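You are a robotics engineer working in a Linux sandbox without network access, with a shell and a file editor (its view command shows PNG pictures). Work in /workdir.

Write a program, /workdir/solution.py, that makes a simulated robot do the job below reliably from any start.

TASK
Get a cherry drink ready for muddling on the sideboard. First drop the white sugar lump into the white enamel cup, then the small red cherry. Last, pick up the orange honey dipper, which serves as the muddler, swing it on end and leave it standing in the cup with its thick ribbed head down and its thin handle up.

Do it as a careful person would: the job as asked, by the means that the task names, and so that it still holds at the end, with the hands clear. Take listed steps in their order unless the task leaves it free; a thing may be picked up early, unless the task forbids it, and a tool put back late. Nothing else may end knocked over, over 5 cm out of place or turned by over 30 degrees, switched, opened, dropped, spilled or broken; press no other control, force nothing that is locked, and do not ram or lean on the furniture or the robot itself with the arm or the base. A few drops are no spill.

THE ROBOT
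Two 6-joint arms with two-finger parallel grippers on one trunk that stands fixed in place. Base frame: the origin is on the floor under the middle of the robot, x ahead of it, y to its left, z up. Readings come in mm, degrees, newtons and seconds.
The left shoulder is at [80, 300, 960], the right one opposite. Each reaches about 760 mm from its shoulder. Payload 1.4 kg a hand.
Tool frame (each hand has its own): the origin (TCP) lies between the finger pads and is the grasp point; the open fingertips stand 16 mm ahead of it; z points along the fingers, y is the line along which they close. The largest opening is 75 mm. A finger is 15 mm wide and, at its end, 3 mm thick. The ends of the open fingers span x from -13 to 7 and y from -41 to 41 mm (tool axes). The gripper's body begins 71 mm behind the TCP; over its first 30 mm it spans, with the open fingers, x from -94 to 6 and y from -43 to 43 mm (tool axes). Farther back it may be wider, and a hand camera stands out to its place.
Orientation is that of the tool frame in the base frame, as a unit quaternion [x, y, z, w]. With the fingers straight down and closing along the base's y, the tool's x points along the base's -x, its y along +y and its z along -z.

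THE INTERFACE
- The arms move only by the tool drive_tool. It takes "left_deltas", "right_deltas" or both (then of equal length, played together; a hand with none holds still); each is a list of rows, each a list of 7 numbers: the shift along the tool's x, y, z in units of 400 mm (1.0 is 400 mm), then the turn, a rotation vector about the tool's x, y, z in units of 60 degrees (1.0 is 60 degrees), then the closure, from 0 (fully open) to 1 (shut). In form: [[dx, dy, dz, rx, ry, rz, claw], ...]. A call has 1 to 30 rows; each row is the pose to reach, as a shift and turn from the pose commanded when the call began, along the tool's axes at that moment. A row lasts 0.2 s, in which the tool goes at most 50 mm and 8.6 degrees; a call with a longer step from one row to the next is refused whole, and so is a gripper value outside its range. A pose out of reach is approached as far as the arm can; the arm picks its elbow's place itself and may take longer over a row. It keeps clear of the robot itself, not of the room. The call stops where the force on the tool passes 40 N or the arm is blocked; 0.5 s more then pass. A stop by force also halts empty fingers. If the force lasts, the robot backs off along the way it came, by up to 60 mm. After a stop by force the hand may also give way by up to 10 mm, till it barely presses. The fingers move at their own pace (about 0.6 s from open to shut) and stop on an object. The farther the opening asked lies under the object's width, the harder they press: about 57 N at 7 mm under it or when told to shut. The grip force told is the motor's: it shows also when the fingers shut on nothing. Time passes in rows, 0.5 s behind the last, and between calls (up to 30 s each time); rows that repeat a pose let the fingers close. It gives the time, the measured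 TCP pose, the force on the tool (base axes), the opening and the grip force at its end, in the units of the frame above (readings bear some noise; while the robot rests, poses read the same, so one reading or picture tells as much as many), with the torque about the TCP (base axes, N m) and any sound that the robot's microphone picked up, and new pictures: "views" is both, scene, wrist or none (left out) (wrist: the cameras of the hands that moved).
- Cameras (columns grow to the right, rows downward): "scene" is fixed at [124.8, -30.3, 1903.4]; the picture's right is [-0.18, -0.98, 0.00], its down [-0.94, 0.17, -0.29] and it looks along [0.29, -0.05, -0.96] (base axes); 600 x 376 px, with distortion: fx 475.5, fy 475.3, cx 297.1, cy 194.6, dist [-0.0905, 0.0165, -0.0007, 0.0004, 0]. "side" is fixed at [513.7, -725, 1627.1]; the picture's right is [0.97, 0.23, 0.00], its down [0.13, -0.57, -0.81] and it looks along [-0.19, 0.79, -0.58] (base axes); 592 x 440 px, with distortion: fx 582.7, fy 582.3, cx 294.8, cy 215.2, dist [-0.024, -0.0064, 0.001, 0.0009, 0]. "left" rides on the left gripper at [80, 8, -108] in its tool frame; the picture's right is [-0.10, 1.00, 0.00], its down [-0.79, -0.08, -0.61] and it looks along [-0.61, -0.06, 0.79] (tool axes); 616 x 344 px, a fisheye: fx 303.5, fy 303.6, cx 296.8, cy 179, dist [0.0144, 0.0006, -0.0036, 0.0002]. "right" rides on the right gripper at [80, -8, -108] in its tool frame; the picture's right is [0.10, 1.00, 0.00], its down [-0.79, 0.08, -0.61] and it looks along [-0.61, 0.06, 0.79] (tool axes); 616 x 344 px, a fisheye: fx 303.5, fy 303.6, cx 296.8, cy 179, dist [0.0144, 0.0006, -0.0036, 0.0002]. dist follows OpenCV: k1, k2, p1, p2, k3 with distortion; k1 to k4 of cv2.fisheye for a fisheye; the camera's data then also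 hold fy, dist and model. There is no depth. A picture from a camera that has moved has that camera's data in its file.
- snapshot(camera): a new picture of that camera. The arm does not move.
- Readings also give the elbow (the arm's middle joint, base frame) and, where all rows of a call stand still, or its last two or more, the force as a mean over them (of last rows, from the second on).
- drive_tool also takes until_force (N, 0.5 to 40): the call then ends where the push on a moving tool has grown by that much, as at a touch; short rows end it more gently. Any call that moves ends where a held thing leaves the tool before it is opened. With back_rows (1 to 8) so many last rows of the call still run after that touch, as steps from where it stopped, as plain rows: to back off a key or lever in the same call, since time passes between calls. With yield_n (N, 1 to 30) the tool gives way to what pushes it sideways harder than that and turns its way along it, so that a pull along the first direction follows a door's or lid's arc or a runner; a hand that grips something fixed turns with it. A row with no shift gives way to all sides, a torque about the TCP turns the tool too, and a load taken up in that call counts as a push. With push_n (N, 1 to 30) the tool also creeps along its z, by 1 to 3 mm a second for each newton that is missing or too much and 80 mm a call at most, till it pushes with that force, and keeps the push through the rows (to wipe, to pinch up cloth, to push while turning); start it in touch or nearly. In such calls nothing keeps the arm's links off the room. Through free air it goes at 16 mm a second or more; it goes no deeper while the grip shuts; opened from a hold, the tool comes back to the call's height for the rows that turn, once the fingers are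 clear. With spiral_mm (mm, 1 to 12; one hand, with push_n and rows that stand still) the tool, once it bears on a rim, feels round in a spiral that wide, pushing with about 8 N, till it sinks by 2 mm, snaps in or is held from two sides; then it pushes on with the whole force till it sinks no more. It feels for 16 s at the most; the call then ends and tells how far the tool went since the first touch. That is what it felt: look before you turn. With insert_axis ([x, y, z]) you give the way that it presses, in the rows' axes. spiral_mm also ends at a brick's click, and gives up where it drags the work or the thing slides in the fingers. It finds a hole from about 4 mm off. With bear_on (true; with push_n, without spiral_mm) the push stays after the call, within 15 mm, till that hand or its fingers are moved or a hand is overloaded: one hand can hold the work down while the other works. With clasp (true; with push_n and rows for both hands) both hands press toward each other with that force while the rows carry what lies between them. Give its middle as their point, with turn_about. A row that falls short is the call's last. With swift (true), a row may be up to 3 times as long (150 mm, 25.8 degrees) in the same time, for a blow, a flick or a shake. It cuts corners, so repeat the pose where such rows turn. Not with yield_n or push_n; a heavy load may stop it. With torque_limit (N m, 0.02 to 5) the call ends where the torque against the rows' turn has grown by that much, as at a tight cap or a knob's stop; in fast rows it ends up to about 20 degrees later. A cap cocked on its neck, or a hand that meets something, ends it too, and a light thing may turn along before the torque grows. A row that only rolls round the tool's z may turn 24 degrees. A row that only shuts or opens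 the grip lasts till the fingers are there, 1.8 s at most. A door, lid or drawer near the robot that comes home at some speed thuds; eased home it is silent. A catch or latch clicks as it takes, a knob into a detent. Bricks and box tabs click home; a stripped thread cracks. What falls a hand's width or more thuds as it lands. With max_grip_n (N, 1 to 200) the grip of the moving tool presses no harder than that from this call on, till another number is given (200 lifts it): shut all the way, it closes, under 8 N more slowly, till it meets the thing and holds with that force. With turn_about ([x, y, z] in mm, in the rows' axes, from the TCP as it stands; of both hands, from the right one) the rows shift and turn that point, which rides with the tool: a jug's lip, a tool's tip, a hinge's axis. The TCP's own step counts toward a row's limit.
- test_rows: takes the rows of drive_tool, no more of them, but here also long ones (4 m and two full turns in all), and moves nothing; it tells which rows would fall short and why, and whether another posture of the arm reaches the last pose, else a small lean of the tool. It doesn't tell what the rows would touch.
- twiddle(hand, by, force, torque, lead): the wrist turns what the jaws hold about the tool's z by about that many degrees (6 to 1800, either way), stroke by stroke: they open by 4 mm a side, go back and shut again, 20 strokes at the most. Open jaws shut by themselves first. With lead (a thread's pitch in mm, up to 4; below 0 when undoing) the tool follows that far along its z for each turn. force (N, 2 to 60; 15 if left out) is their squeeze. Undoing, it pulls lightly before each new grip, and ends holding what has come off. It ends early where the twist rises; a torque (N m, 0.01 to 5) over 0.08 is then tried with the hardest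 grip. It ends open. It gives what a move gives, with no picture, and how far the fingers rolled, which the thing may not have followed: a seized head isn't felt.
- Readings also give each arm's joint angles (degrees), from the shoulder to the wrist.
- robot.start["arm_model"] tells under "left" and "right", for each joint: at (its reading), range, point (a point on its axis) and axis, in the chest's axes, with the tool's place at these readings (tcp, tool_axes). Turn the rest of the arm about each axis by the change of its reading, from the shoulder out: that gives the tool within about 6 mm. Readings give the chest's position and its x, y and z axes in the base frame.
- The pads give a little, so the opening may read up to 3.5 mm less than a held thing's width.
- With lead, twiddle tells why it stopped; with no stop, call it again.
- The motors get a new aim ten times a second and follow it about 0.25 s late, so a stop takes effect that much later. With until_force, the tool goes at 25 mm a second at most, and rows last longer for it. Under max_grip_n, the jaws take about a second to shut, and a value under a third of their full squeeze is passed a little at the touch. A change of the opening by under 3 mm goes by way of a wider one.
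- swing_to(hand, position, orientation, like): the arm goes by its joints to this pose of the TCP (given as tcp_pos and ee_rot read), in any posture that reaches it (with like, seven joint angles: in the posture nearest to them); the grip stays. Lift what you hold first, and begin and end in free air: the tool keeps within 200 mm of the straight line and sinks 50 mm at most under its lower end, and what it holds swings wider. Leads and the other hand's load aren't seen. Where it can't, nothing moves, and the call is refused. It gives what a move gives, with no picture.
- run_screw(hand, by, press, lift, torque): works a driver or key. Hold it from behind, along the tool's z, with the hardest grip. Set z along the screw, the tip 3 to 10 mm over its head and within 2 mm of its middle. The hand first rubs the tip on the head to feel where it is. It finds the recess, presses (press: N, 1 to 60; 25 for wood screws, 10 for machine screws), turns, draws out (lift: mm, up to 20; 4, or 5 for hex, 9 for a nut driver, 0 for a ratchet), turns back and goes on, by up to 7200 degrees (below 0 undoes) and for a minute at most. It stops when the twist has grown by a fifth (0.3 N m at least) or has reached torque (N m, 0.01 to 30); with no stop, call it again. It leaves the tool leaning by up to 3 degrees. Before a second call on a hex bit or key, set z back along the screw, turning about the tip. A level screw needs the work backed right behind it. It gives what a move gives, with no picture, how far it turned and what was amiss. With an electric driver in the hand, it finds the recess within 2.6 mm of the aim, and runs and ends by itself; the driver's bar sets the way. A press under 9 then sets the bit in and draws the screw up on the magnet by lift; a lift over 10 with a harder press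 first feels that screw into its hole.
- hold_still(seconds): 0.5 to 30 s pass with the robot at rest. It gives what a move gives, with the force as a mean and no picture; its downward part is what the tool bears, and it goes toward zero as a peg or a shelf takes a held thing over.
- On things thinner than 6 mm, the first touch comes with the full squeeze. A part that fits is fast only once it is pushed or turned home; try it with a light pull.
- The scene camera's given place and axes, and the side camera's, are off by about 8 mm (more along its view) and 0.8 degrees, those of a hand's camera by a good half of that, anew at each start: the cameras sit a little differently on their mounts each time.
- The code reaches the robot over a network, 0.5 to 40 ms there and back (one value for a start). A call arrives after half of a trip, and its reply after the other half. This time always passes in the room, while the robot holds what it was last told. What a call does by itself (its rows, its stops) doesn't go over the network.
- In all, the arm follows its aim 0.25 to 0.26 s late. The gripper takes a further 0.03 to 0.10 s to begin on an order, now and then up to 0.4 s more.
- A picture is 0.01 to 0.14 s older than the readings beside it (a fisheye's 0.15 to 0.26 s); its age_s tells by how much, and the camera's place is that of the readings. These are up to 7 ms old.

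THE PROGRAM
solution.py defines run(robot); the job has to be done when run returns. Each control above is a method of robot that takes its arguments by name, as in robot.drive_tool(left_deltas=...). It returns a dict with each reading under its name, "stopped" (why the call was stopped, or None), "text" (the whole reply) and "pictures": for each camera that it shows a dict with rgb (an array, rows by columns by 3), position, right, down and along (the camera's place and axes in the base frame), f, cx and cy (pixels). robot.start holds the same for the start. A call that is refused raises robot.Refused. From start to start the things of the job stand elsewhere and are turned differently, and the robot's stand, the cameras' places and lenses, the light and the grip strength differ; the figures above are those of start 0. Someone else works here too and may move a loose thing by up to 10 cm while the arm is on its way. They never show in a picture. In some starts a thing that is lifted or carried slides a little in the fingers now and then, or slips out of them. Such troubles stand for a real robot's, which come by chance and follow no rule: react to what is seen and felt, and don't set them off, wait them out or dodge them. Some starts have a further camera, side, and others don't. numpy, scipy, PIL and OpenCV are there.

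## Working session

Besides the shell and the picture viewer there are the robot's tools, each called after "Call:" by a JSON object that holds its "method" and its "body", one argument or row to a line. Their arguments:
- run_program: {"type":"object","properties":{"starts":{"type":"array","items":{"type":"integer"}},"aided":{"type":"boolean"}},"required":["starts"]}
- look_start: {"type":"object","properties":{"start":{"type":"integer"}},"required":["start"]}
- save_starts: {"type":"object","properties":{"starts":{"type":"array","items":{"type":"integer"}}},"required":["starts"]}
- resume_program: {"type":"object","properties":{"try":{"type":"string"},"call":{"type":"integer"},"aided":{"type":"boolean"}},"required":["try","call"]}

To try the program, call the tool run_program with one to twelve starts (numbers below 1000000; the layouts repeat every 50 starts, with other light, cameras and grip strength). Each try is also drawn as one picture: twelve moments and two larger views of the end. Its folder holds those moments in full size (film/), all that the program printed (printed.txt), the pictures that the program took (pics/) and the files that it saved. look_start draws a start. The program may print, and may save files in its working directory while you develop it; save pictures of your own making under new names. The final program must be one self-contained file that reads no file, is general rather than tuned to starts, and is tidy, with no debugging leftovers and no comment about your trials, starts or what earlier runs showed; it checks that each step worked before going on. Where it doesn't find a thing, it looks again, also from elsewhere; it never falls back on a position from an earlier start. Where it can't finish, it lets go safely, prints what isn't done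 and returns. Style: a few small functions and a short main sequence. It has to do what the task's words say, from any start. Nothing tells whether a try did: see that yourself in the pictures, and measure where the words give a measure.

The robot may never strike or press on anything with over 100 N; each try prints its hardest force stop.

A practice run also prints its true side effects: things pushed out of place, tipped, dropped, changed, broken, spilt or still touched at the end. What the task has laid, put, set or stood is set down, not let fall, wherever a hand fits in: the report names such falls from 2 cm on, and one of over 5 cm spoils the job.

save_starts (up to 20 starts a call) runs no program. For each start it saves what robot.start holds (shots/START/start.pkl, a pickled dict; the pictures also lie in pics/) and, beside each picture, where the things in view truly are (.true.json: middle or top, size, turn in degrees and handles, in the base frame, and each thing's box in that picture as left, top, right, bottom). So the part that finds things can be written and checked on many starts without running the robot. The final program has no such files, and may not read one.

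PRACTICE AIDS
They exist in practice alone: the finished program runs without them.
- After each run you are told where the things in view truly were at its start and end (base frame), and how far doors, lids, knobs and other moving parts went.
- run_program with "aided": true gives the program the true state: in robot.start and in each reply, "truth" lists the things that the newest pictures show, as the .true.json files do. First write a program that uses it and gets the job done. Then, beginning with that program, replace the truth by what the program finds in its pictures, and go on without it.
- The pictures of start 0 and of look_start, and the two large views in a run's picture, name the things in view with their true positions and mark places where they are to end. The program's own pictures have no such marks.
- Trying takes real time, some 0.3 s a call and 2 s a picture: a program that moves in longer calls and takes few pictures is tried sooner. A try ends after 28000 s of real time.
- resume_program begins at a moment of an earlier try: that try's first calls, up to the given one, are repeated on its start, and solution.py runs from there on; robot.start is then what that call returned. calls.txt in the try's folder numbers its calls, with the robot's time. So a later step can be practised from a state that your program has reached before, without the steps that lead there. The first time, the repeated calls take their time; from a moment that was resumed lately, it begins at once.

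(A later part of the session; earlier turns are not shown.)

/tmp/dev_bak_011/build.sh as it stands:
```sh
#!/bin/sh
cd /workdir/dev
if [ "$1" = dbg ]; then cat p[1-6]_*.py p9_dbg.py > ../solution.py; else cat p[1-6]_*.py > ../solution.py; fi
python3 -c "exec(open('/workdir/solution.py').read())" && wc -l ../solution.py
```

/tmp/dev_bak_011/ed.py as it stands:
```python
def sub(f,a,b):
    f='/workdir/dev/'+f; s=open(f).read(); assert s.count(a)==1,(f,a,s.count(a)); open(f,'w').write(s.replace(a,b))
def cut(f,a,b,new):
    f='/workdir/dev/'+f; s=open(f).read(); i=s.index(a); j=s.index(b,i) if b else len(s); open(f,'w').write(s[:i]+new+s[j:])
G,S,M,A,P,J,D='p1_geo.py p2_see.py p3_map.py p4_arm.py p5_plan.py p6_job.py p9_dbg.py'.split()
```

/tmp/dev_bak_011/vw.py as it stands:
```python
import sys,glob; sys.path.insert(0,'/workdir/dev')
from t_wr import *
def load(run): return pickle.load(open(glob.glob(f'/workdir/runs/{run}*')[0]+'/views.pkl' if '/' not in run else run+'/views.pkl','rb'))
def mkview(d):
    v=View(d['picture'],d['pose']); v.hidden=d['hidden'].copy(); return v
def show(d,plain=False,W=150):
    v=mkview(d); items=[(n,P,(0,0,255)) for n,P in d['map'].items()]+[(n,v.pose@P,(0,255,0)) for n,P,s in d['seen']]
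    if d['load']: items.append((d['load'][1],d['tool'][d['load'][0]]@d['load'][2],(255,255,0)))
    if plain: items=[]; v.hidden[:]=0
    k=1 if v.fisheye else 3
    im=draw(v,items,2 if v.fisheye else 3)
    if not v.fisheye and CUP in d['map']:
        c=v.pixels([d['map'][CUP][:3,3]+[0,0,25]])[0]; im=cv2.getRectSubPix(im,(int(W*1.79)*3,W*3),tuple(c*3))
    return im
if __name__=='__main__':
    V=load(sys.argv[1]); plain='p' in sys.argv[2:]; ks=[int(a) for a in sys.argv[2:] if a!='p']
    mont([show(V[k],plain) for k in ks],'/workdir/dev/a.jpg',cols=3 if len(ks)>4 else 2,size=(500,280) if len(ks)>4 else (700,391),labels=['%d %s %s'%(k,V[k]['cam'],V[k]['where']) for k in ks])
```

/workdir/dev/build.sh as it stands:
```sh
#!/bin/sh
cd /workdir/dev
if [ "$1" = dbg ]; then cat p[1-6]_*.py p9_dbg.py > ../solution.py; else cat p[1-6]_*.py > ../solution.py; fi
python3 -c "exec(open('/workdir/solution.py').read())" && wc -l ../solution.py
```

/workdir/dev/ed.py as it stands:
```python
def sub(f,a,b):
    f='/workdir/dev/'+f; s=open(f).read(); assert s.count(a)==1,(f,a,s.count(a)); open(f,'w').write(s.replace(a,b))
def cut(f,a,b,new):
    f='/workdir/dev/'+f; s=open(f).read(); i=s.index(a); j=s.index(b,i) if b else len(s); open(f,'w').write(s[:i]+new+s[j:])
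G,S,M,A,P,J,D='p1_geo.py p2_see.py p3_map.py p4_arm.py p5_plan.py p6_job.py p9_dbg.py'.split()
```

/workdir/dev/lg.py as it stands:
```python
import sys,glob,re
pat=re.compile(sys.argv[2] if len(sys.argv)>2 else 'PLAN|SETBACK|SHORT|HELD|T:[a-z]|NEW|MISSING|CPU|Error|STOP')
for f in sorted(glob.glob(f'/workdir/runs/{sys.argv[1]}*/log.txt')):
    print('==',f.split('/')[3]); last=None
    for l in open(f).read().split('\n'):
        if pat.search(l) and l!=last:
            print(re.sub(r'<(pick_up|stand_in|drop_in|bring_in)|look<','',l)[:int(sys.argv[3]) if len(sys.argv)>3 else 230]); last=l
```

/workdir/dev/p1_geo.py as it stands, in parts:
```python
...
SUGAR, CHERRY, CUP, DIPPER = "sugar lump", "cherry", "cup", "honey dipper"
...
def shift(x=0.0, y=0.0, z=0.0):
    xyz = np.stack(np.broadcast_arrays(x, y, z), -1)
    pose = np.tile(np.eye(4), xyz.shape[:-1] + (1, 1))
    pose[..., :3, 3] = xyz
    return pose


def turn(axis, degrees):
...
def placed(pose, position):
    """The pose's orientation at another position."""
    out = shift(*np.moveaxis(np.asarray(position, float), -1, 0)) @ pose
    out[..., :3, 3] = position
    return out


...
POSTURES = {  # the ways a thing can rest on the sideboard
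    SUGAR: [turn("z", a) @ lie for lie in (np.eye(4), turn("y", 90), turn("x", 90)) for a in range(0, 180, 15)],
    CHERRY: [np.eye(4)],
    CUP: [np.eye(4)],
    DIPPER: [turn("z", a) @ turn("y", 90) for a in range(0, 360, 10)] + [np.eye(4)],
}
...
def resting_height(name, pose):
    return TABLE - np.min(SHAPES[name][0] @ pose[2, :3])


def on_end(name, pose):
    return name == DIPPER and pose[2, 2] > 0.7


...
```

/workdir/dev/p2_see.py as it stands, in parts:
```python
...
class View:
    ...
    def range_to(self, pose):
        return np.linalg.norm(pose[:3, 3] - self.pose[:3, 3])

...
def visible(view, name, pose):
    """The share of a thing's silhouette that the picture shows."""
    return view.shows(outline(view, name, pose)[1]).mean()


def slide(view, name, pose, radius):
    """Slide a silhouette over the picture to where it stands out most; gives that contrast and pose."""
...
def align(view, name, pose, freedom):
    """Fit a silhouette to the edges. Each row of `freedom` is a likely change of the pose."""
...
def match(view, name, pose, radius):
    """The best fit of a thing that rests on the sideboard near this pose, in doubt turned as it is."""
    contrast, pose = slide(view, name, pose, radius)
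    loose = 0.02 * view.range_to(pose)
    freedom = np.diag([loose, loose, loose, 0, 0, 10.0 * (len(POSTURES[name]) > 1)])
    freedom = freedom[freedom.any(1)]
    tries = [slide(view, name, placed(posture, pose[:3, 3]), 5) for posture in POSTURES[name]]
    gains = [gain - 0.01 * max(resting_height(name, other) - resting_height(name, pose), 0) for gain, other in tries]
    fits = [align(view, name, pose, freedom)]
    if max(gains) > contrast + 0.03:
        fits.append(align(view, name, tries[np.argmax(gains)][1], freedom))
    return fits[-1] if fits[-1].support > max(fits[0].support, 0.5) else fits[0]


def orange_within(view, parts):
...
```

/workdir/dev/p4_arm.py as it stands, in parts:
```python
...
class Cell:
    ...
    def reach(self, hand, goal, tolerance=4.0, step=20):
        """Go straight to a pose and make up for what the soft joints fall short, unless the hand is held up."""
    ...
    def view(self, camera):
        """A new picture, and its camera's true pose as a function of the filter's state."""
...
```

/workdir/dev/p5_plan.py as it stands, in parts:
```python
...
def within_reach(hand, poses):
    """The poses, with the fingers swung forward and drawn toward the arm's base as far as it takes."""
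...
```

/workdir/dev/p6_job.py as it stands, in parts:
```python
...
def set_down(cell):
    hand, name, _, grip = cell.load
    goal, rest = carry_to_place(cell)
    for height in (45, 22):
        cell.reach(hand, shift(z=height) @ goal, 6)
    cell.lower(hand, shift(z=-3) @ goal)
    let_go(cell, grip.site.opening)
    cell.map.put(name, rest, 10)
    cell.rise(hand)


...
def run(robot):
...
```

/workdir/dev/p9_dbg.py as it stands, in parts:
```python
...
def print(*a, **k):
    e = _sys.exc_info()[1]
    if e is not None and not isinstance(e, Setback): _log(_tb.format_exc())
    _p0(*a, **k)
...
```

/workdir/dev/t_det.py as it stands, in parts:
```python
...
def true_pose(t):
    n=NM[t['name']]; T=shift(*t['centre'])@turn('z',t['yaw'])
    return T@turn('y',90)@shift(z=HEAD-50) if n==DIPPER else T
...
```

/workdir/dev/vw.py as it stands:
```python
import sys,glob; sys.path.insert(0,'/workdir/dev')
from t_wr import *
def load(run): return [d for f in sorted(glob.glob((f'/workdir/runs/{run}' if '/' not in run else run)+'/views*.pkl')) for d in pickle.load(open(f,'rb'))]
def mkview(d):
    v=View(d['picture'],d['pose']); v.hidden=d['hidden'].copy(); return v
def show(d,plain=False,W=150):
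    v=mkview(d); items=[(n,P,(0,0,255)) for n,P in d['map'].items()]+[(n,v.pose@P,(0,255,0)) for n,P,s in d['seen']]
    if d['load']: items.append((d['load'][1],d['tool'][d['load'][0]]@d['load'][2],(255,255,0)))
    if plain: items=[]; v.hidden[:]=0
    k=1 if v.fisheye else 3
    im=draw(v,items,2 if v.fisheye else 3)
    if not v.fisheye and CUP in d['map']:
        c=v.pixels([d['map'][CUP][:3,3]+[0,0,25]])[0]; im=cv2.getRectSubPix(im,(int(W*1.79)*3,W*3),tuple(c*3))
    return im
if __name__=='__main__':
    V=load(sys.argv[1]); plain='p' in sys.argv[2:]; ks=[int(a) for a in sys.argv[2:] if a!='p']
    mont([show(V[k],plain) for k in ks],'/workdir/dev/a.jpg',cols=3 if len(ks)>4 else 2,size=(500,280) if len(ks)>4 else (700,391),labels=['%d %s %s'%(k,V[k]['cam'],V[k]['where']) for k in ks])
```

View /workdir/dev/a.jpg

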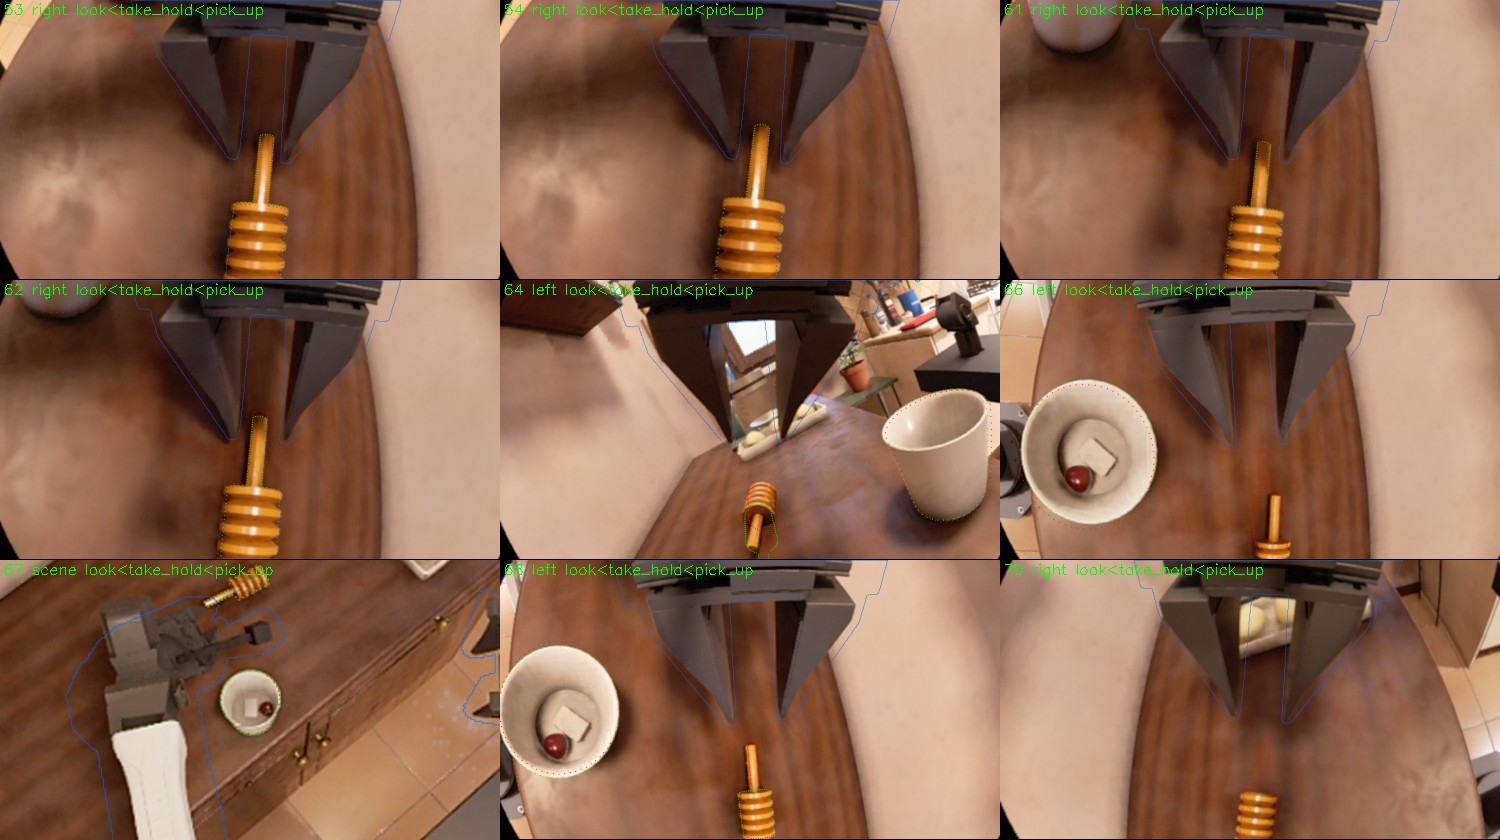

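```bash
cd /workdir && cat > /tmp/fl.py <<'E'
import sys,glob; sys.path.insert(0,'/workdir/dev')
from vw import *
from multiprocessing import Pool
def both(view,name,pose,radius):
    contrast, pose = slide(view, name, pose, radius)
    loose = 0.02 * view.range_to(pose)
    freedom = np.diag([loose, loose, loose, 0, 0, 10.0]); freedom = freedom[freedom.any(1)]
    tries = [slide(view, name, placed(posture, pose[:3, 3]), 5) for posture in POSTURES[name]]
    gains = [gain - 0.01 * max(resting_height(name, other) - resting_height(name, pose), 0) for gain, other in tries]
    a=align(view, name, pose, freedom)
    if max(gains) > contrast + 0.03: return a,align(view, name, tries[np.argmax(gains)][1], freedom)
    return a,None
def job(run):
    V=load(run); out=[]; rng=np.random.default_rng(0)
    for k,d in enumerate(V):
        if DIPPER not in d['map'] or DIPPER not in d['truth']: continue
        t=d['truth'][DIPPER]; P=d['map'][DIPPER]
        if t['centre'][2]>912: continue
        R=true_pose(t)
        if np.linalg.norm(R[:2,3]-P[:2,3])>35 or on_end(DIPPER,P): continue
        v=mkview(d)
        if v.fisheye and v.range_to(P)>300: continue
        for fake in (0,1):
            if fake and k%3: continue
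            Q=placed(turn('z',rng.uniform(40,320))@P,P[:3,3]) if fake else P
            if visible(v,DIPPER,Q)<.55: continue
            a,b=both(v,DIPPER,Q,36 if v.fisheye else 12)
            ok=lambda s: s.pose[:3,2]@R[:3,2]>.93
            if b: out.append((run[-11:],k,v.fisheye,fake,ok(a),ok(b),a.support,b.support,visible(v,DIPPER,a.pose),visible(v,DIPPER,b.pose)))
    return out
runs=sorted(r for a in ('025','026','030','031') for r in glob.glob('/workdir/runs/'+a+'*'))
R=sum(Pool(2).map(job,runs,1),[]); pickle.dump(R,open('/tmp/fl.pkl','wb'))
for r in R:
    if r[4] and not r[5] and r[7]>max(r[6],.5)-.05: print(*r[:4],'%.2f %.2f vis %.2f %.2f'%r[6:])
for fe in (0,1):
  for m,lo,vm in ((0,.5,0),(.1,.5,0),(.2,.5,0),(0,.6,0),(0,.65,0),(0,.5,1),(.1,.5,1),(0,.6,1)):
    ch=lambda r: r[7]*(r[9] if vm else 1)>r[6]*(r[8] if vm else 1)+m and r[7]>lo
    S=[r for r in R if r[2]==fe]
    print(fe,m,lo,vm,'spoilt',sum(r[4] and not r[5] and ch(r) for r in S),'mended',sum(not r[4] and r[5] and ch(r) for r in S),'of',sum(not r[4] and r[5] for r in S))
E
time timeout 570 python3 /tmp/fl.py
```

```text
026_start59 32 True 0 0.68 0.67 vis 1.00 0.44
026_start59 37 True 0 0.24 0.51 vis 0.73 0.74
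30_start107 25 True 0 0.57 0.59 vis 0.79 0.72
30_start109 30 True 0 0.79 0.80 vis 0.77 0.53
31_start105 39 True 0 0.49 0.57 vis 0.81 0.60
31_start116 68 True 0 0.60 0.73 vis 0.86 0.53
31_start116 72 True 0 0.48 0.66 vis 1.00 0.70
0 0 0.5 0 spoilt 0 mended 91 of 92
0 0.1 0.5 0 spoilt 0 mended 91 of 92
0 0.2 0.5 0 spoilt 0 mended 89 of 92
0 0 0.6 0 spoilt 0 mended 89 of 92
0 0 0.65 0 spoilt 0 mended 89 of 92
0 0 0.5 1 spoilt 0 mended 88 of 92
0 0.1 0.5 1 spoilt 0 mended 86 of 92
0 0 0.6 1 spoilt 0 mended 87 of 92
1 0 0.5 0 spoilt 6 mended 40 of 45
1 0.1 0.5 0 spoilt 3 mended 39 of 45
1 0.2 0.5 0 spoilt 1 mended 36 of 45
1 0 0.6 0 spoilt 3 mended 29 of 45
1 0 0.65 0 spoilt 3 mended 27 of 45
1 0 0.5 1 spoilt 1 mended 38 of 45
1 0.1 0.5 1 spoilt 1 mended 38 of 45
1 0 0.6 1 spoilt 0 mended 28 of 45
real	0m53.826s
user	1m41.572s
sys	0m2.923s
```

```bash
cd /workdir && python3 - <<'E'
import sys; sys.path.insert(0,'/workdir/dev')
from ed import *
sub(S,"""    fits = [align(view, name, pose, freedom)]
    if max(gains) > contrast + 0.03:
        fits.append(align(view, name, tries[np.argmax(gains)][1], freedom))
    return fits[-1] if fits[-1].support > max(fits[0].support, 0.5) else fits[0]
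""","""    fits = [align(view, name, pose, freedom)]
    if max(gains) > contrast + 0.03:
        turned = align(view, name, tries[np.argmax(gains)][1], freedom)
        fits += [turned] * int(turned.support > 0.5)
    return max(fits, key=lambda fit: fit.support * visible(view, name, fit.pose))
""")
E
sh dev/build.sh dbg; python3 dev/t_trk.py 030 031 2>&1 | head -8; python3 dev/lg.py 031_start120 'PLAN|SETBACK|HELD|T:hon' 250 | sed -n '/PLAN honey/,$p' | head -30; grep -h -B1 SHORT runs/031_start12[15]/log.txt | grep -v "^--" | cut -c1-200
```

```text
1473 ../solution.py
cheS {'ok': 70}
cheW {'ok': 295, 'un': 6, 'far': 4}
cupS {'ok': 268, 'far': 6}
cupW {'ok': 757, 'un': 17, 'far': 10}
honS {'ok': 183, 'far': 2}
honW {'ok': 638, 'un': 11, 'far': 11}
sugS {'ok': 4}
sugW {'ok': 145, 'un': 5}
PLAN honey dipper right relay 0 31 cost 8.1 tilt 24 bank 0 (9 37 59 64 -13 -31)
PLAN honey dipper right relay 0 31 cost 8.1 tilt 24 bank 0 (9 37 58 64 -12 -29)
#161 view44 scene carry_to_place<set_down T:hon(522 -210 993 4 975)
#177 view47 scene search T:hon(529 -193 906 0 890)
PLAN honey dipper right direct 61 9.4 cost 2.6 tilt -12 bank -25 (28 58 26 87 26 -45)
#205 view55 scene check_cup<sight_cup T:hon(335 -25 1056 37 1012)
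#207 view56 right check_cup<sight_cup T:hon(334 -25 1056 37 1012)
#209 view57 left check_cup<sight_cup T: | HELD was ang 11.9 grip(-3 0 8) foot(-129 -11 1016) | HELD fit ang 0.9 grip(-2 0 11) foot(-137 -17 1026) | Lcup e0.4 s1.00
#214 view58 scene carry_to_place<set_down T:hon(543 -212 1051 27 1030)
#216 view59 left carry_to_place<set_down T:hon(544 -212 1051 27 1030)
#218 view60 right carry_to_place<set_down T: | HELD was ang 0.9 grip(-2 0 11) foot(134 -225 1048) | HELD fit ang -11.1 grip(0 0 12) foot(127 -228 1063) side(-0.7 -0.7) | Scup e0.1 s1.00 | Lcup e0.6 s1.00
#229 view61 scene search T:hon(594 -190 906 0 890)
PLAN honey dipper right direct 61 9.4 cost 1.1 tilt -16 bank -15 (25 49 43 72 15 -95)
#254 view69 scene check_cup<sight_cup T:hon(337 -30 1046 43 1000)
#258 view71 left check_cup<sight_cup T: | HELD was ang 15.9 grip(-4 0 5) foot(-125 -13 1006) | HELD fit ang 5.9 grip(-3 0 10) foot(-132 -18 1012) | Lcup e0.4 s1.00
#263 view72 right check_cup T:hon(436 -37 1031 93 981)
#265 view73 left check_cup T: | HELD was ang 5.9 grip(-3 0 10) foot(-0 -0 980) | HELD fit ang 4.9 grip(-3 0 9) foot(-3 0 981) | Lcup e0.3 s0.90
#270 view74 scene carry_to_place<set_down T:hon(464 -207 1043 94 992)
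#274 view76 right carry_to_place<set_down T: | HELD was ang 4.9 grip(-3 0 9) foot(30 -172 991) | HELD fit ang 9.9 grip(-3 0 4) foot(33 -172 992) side(-0.7 -0.7) | Scup e0.2 s1.00 | Lcup e1.4 s0.98
#286 view77 scene search T:hon(547 -189 940 90 890)
PLAN honey dipper right direct 61 9.4 cost 0.0 tilt 68 bank 0 (18 14 102 -3 17 7)
#318 view85 scene check_cup<sight_cup T:hon(337 -26 1036 57 985)
#320 view86 right check_cup<sight_cup T:hon(337 -25 1036 57 985)
#322 view87 left check_cup<sight_cup T: | HELD was ang 22.0 grip(-3 -0 -3) foot(-124 -9 1003) | HELD fit ang 21.0 grip(-1 -0 5) foot(-123 -8 996) | Lcup e2.1 s1.00
#327 view88 right check_cup T:hon(437 -35 1024 90 974)
#329 view89 left check_cup T: | HELD was ang 21.0 grip(-1 -0 5) foot(-1 1 976) | HELD fit ang 17.0 grip(-1 -0 6) foot(-6 3 976) | Lcup e1.3 s0.98
#60 t63 rise<pick_up l n6 at (620 17 992) err (0.4 1.6 -16.3 0.7 1.4 0.1) lead (-1 -2 13) el25 low 85.1 F (-7 3 -6) w 17.5 8.7  
   SHORT ["left joints allow a turn about the tool's z of: [90.0, -140.0]"] (-21 53 25 53 28 25) (-21 52 24 53 28 25) [21.6, 52.3, 0.0, 39.5, 38.9, 63.4, -24.7]
#175 t179 reach<set_down r n4 at (478 -210 961) err (27.0 4.3 4.5 1.8 -7.8 0.2) lead (3 3 -2) el48 low 48.6 F (-3 -2 -1) w 27.7 37.1  
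   SHORT ["right joints allow a turn about the tool's z of: [0.0, -10.0]"] (12 35 48 98 -14 -108) (13 37 47 106 -14 -107) [11.3, 35.3, 0.0, 61.2, 87.7, 75.7, -107.3]
#176 t180 reach<set_down r n2 at (483 -207 957) err (27.2 5.9 -1.1 1.3 -6.1 0.1) lead (2 3 -2) el46 low 43.9 F (-7 -2 -2) w 27.7 36.6  
   SHORT ["right joints allow a turn about the tool's z of: [0.0, -10.0]"] (13 36 47 98 -14 -107) (12 36 47 105 -14 -107) [11.4, 37.0, 0.0, 59.5, 87.8, 75.8, -107.1]
#177 t181 reach<set_down r n2 at (484 -207 957) err (26.4 6.0 -0.0 1.5 -6.3 0.2) lead (1 3 -2) el46 low 44.1 F (-4 -1 -1) w 27.7 36.7  
   SHORT ["right joints allow a turn about the tool's z of: [0.0, -10.0]"] (13 36 47 98 -14 -108) (13 37 47 105 -14 -107) [11.5, 37.0, 0.0, 59.6, 87.6, 75.8, -107.1]
#178 t182 reach<set_down r n2 at (484 -207 956) err (20.1 4.5 -0.9 1.0 -4.5 -0.3) lead (1 3 -2) el46 low 43.2 F (-6 -2 -2) w 27.7 36.6  
   SHORT ["right joints allow a turn about the tool's z of: [0.0, -10.0]"] (13 37 47 98 -14 -107) (13 36 47 103 -14 -107) [11.5, 37.3, 0.0, 59.3, 87.7, 75.7, -106.5]
#104 t104 rise<pick_up l n6 at (663 76 994) err (1.7 -0.1 -21.2 0.7 2.1 0.3) lead (-2 -1 13) el25 low 83.4 F (-4 2 -3) w 21.1 13.4  
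   SHORT ["left joints allow a turn about the tool's z of: [100.0, -130.0]"] (-16 54 25 48 23 19) (-16 51 26 48 23 19) [15.7, 53.1, 0.0, 39.3, 33.8, 68.3, -13.4]
#161 t160 rise<pick_up r n8 at (632 -133 1036) err (3.0 0.9 -20.1 -0.6 2.0 0.0) lead (-1 -1 11) el25 low 79.0 F (-4 -0 -4) w 11.9 50.0  
   SHORT ["right joints allow a turn about the tool's z of: [20.0, -60.0]"] (17 45 26 66 -12 -61) (17 43 26 66 -12 -61) [15.9, 45.2, 0.0, 39.0, 51.3, 74.5, -58.5]
#223 t224 lower<stand_in r n6 at (551 62 1006) err (5.7 4.6 26.7 2.3 -2.6 -0.1) lead (-3 -1 -29) el72 low 31.3 F (-2 -2 5) w 9.1 49.6  
   SHORT ["right joints allow a turn about the tool's z of: [100.0, -130.0]"] (47 36 72 -5 45 12) (47 37 74 -4 44 13) [45.7, 36.3, 0.0, 85.7, -20.1, 131.1, 14.4]
#224 t225 relax<lower<stand_in r n2 at (550 61 1007) err (-1.9 -0.3 -18.8 -1.8 1.8 0.3) lead (-1 0 -10) el72 low 32.7 F (-0 -0 2) w 9.1 50.0  
   SHORT ["right joints allow a turn about the tool's z of: [100.0, -130.0]"] (47 36 72 -5 45 12) (47 35 71 -6 45 12) [45.7, 36.2, 0.0, 85.7, -20.1, 131.2, 14.4]
```

```bash
cd /workdir && python3 - <<'E'
import sys; sys.path.insert(0,'/workdir/dev')
from ed import *
sub(J,"        cell.reach(hand, shift(z=height) @ goal, 6)","        cell.reach(hand, within_reach(hand, shift(z=height) @ goal), 6)")
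E
sh dev/build.sh dbg
```

```text
1473 ../solution.py
```

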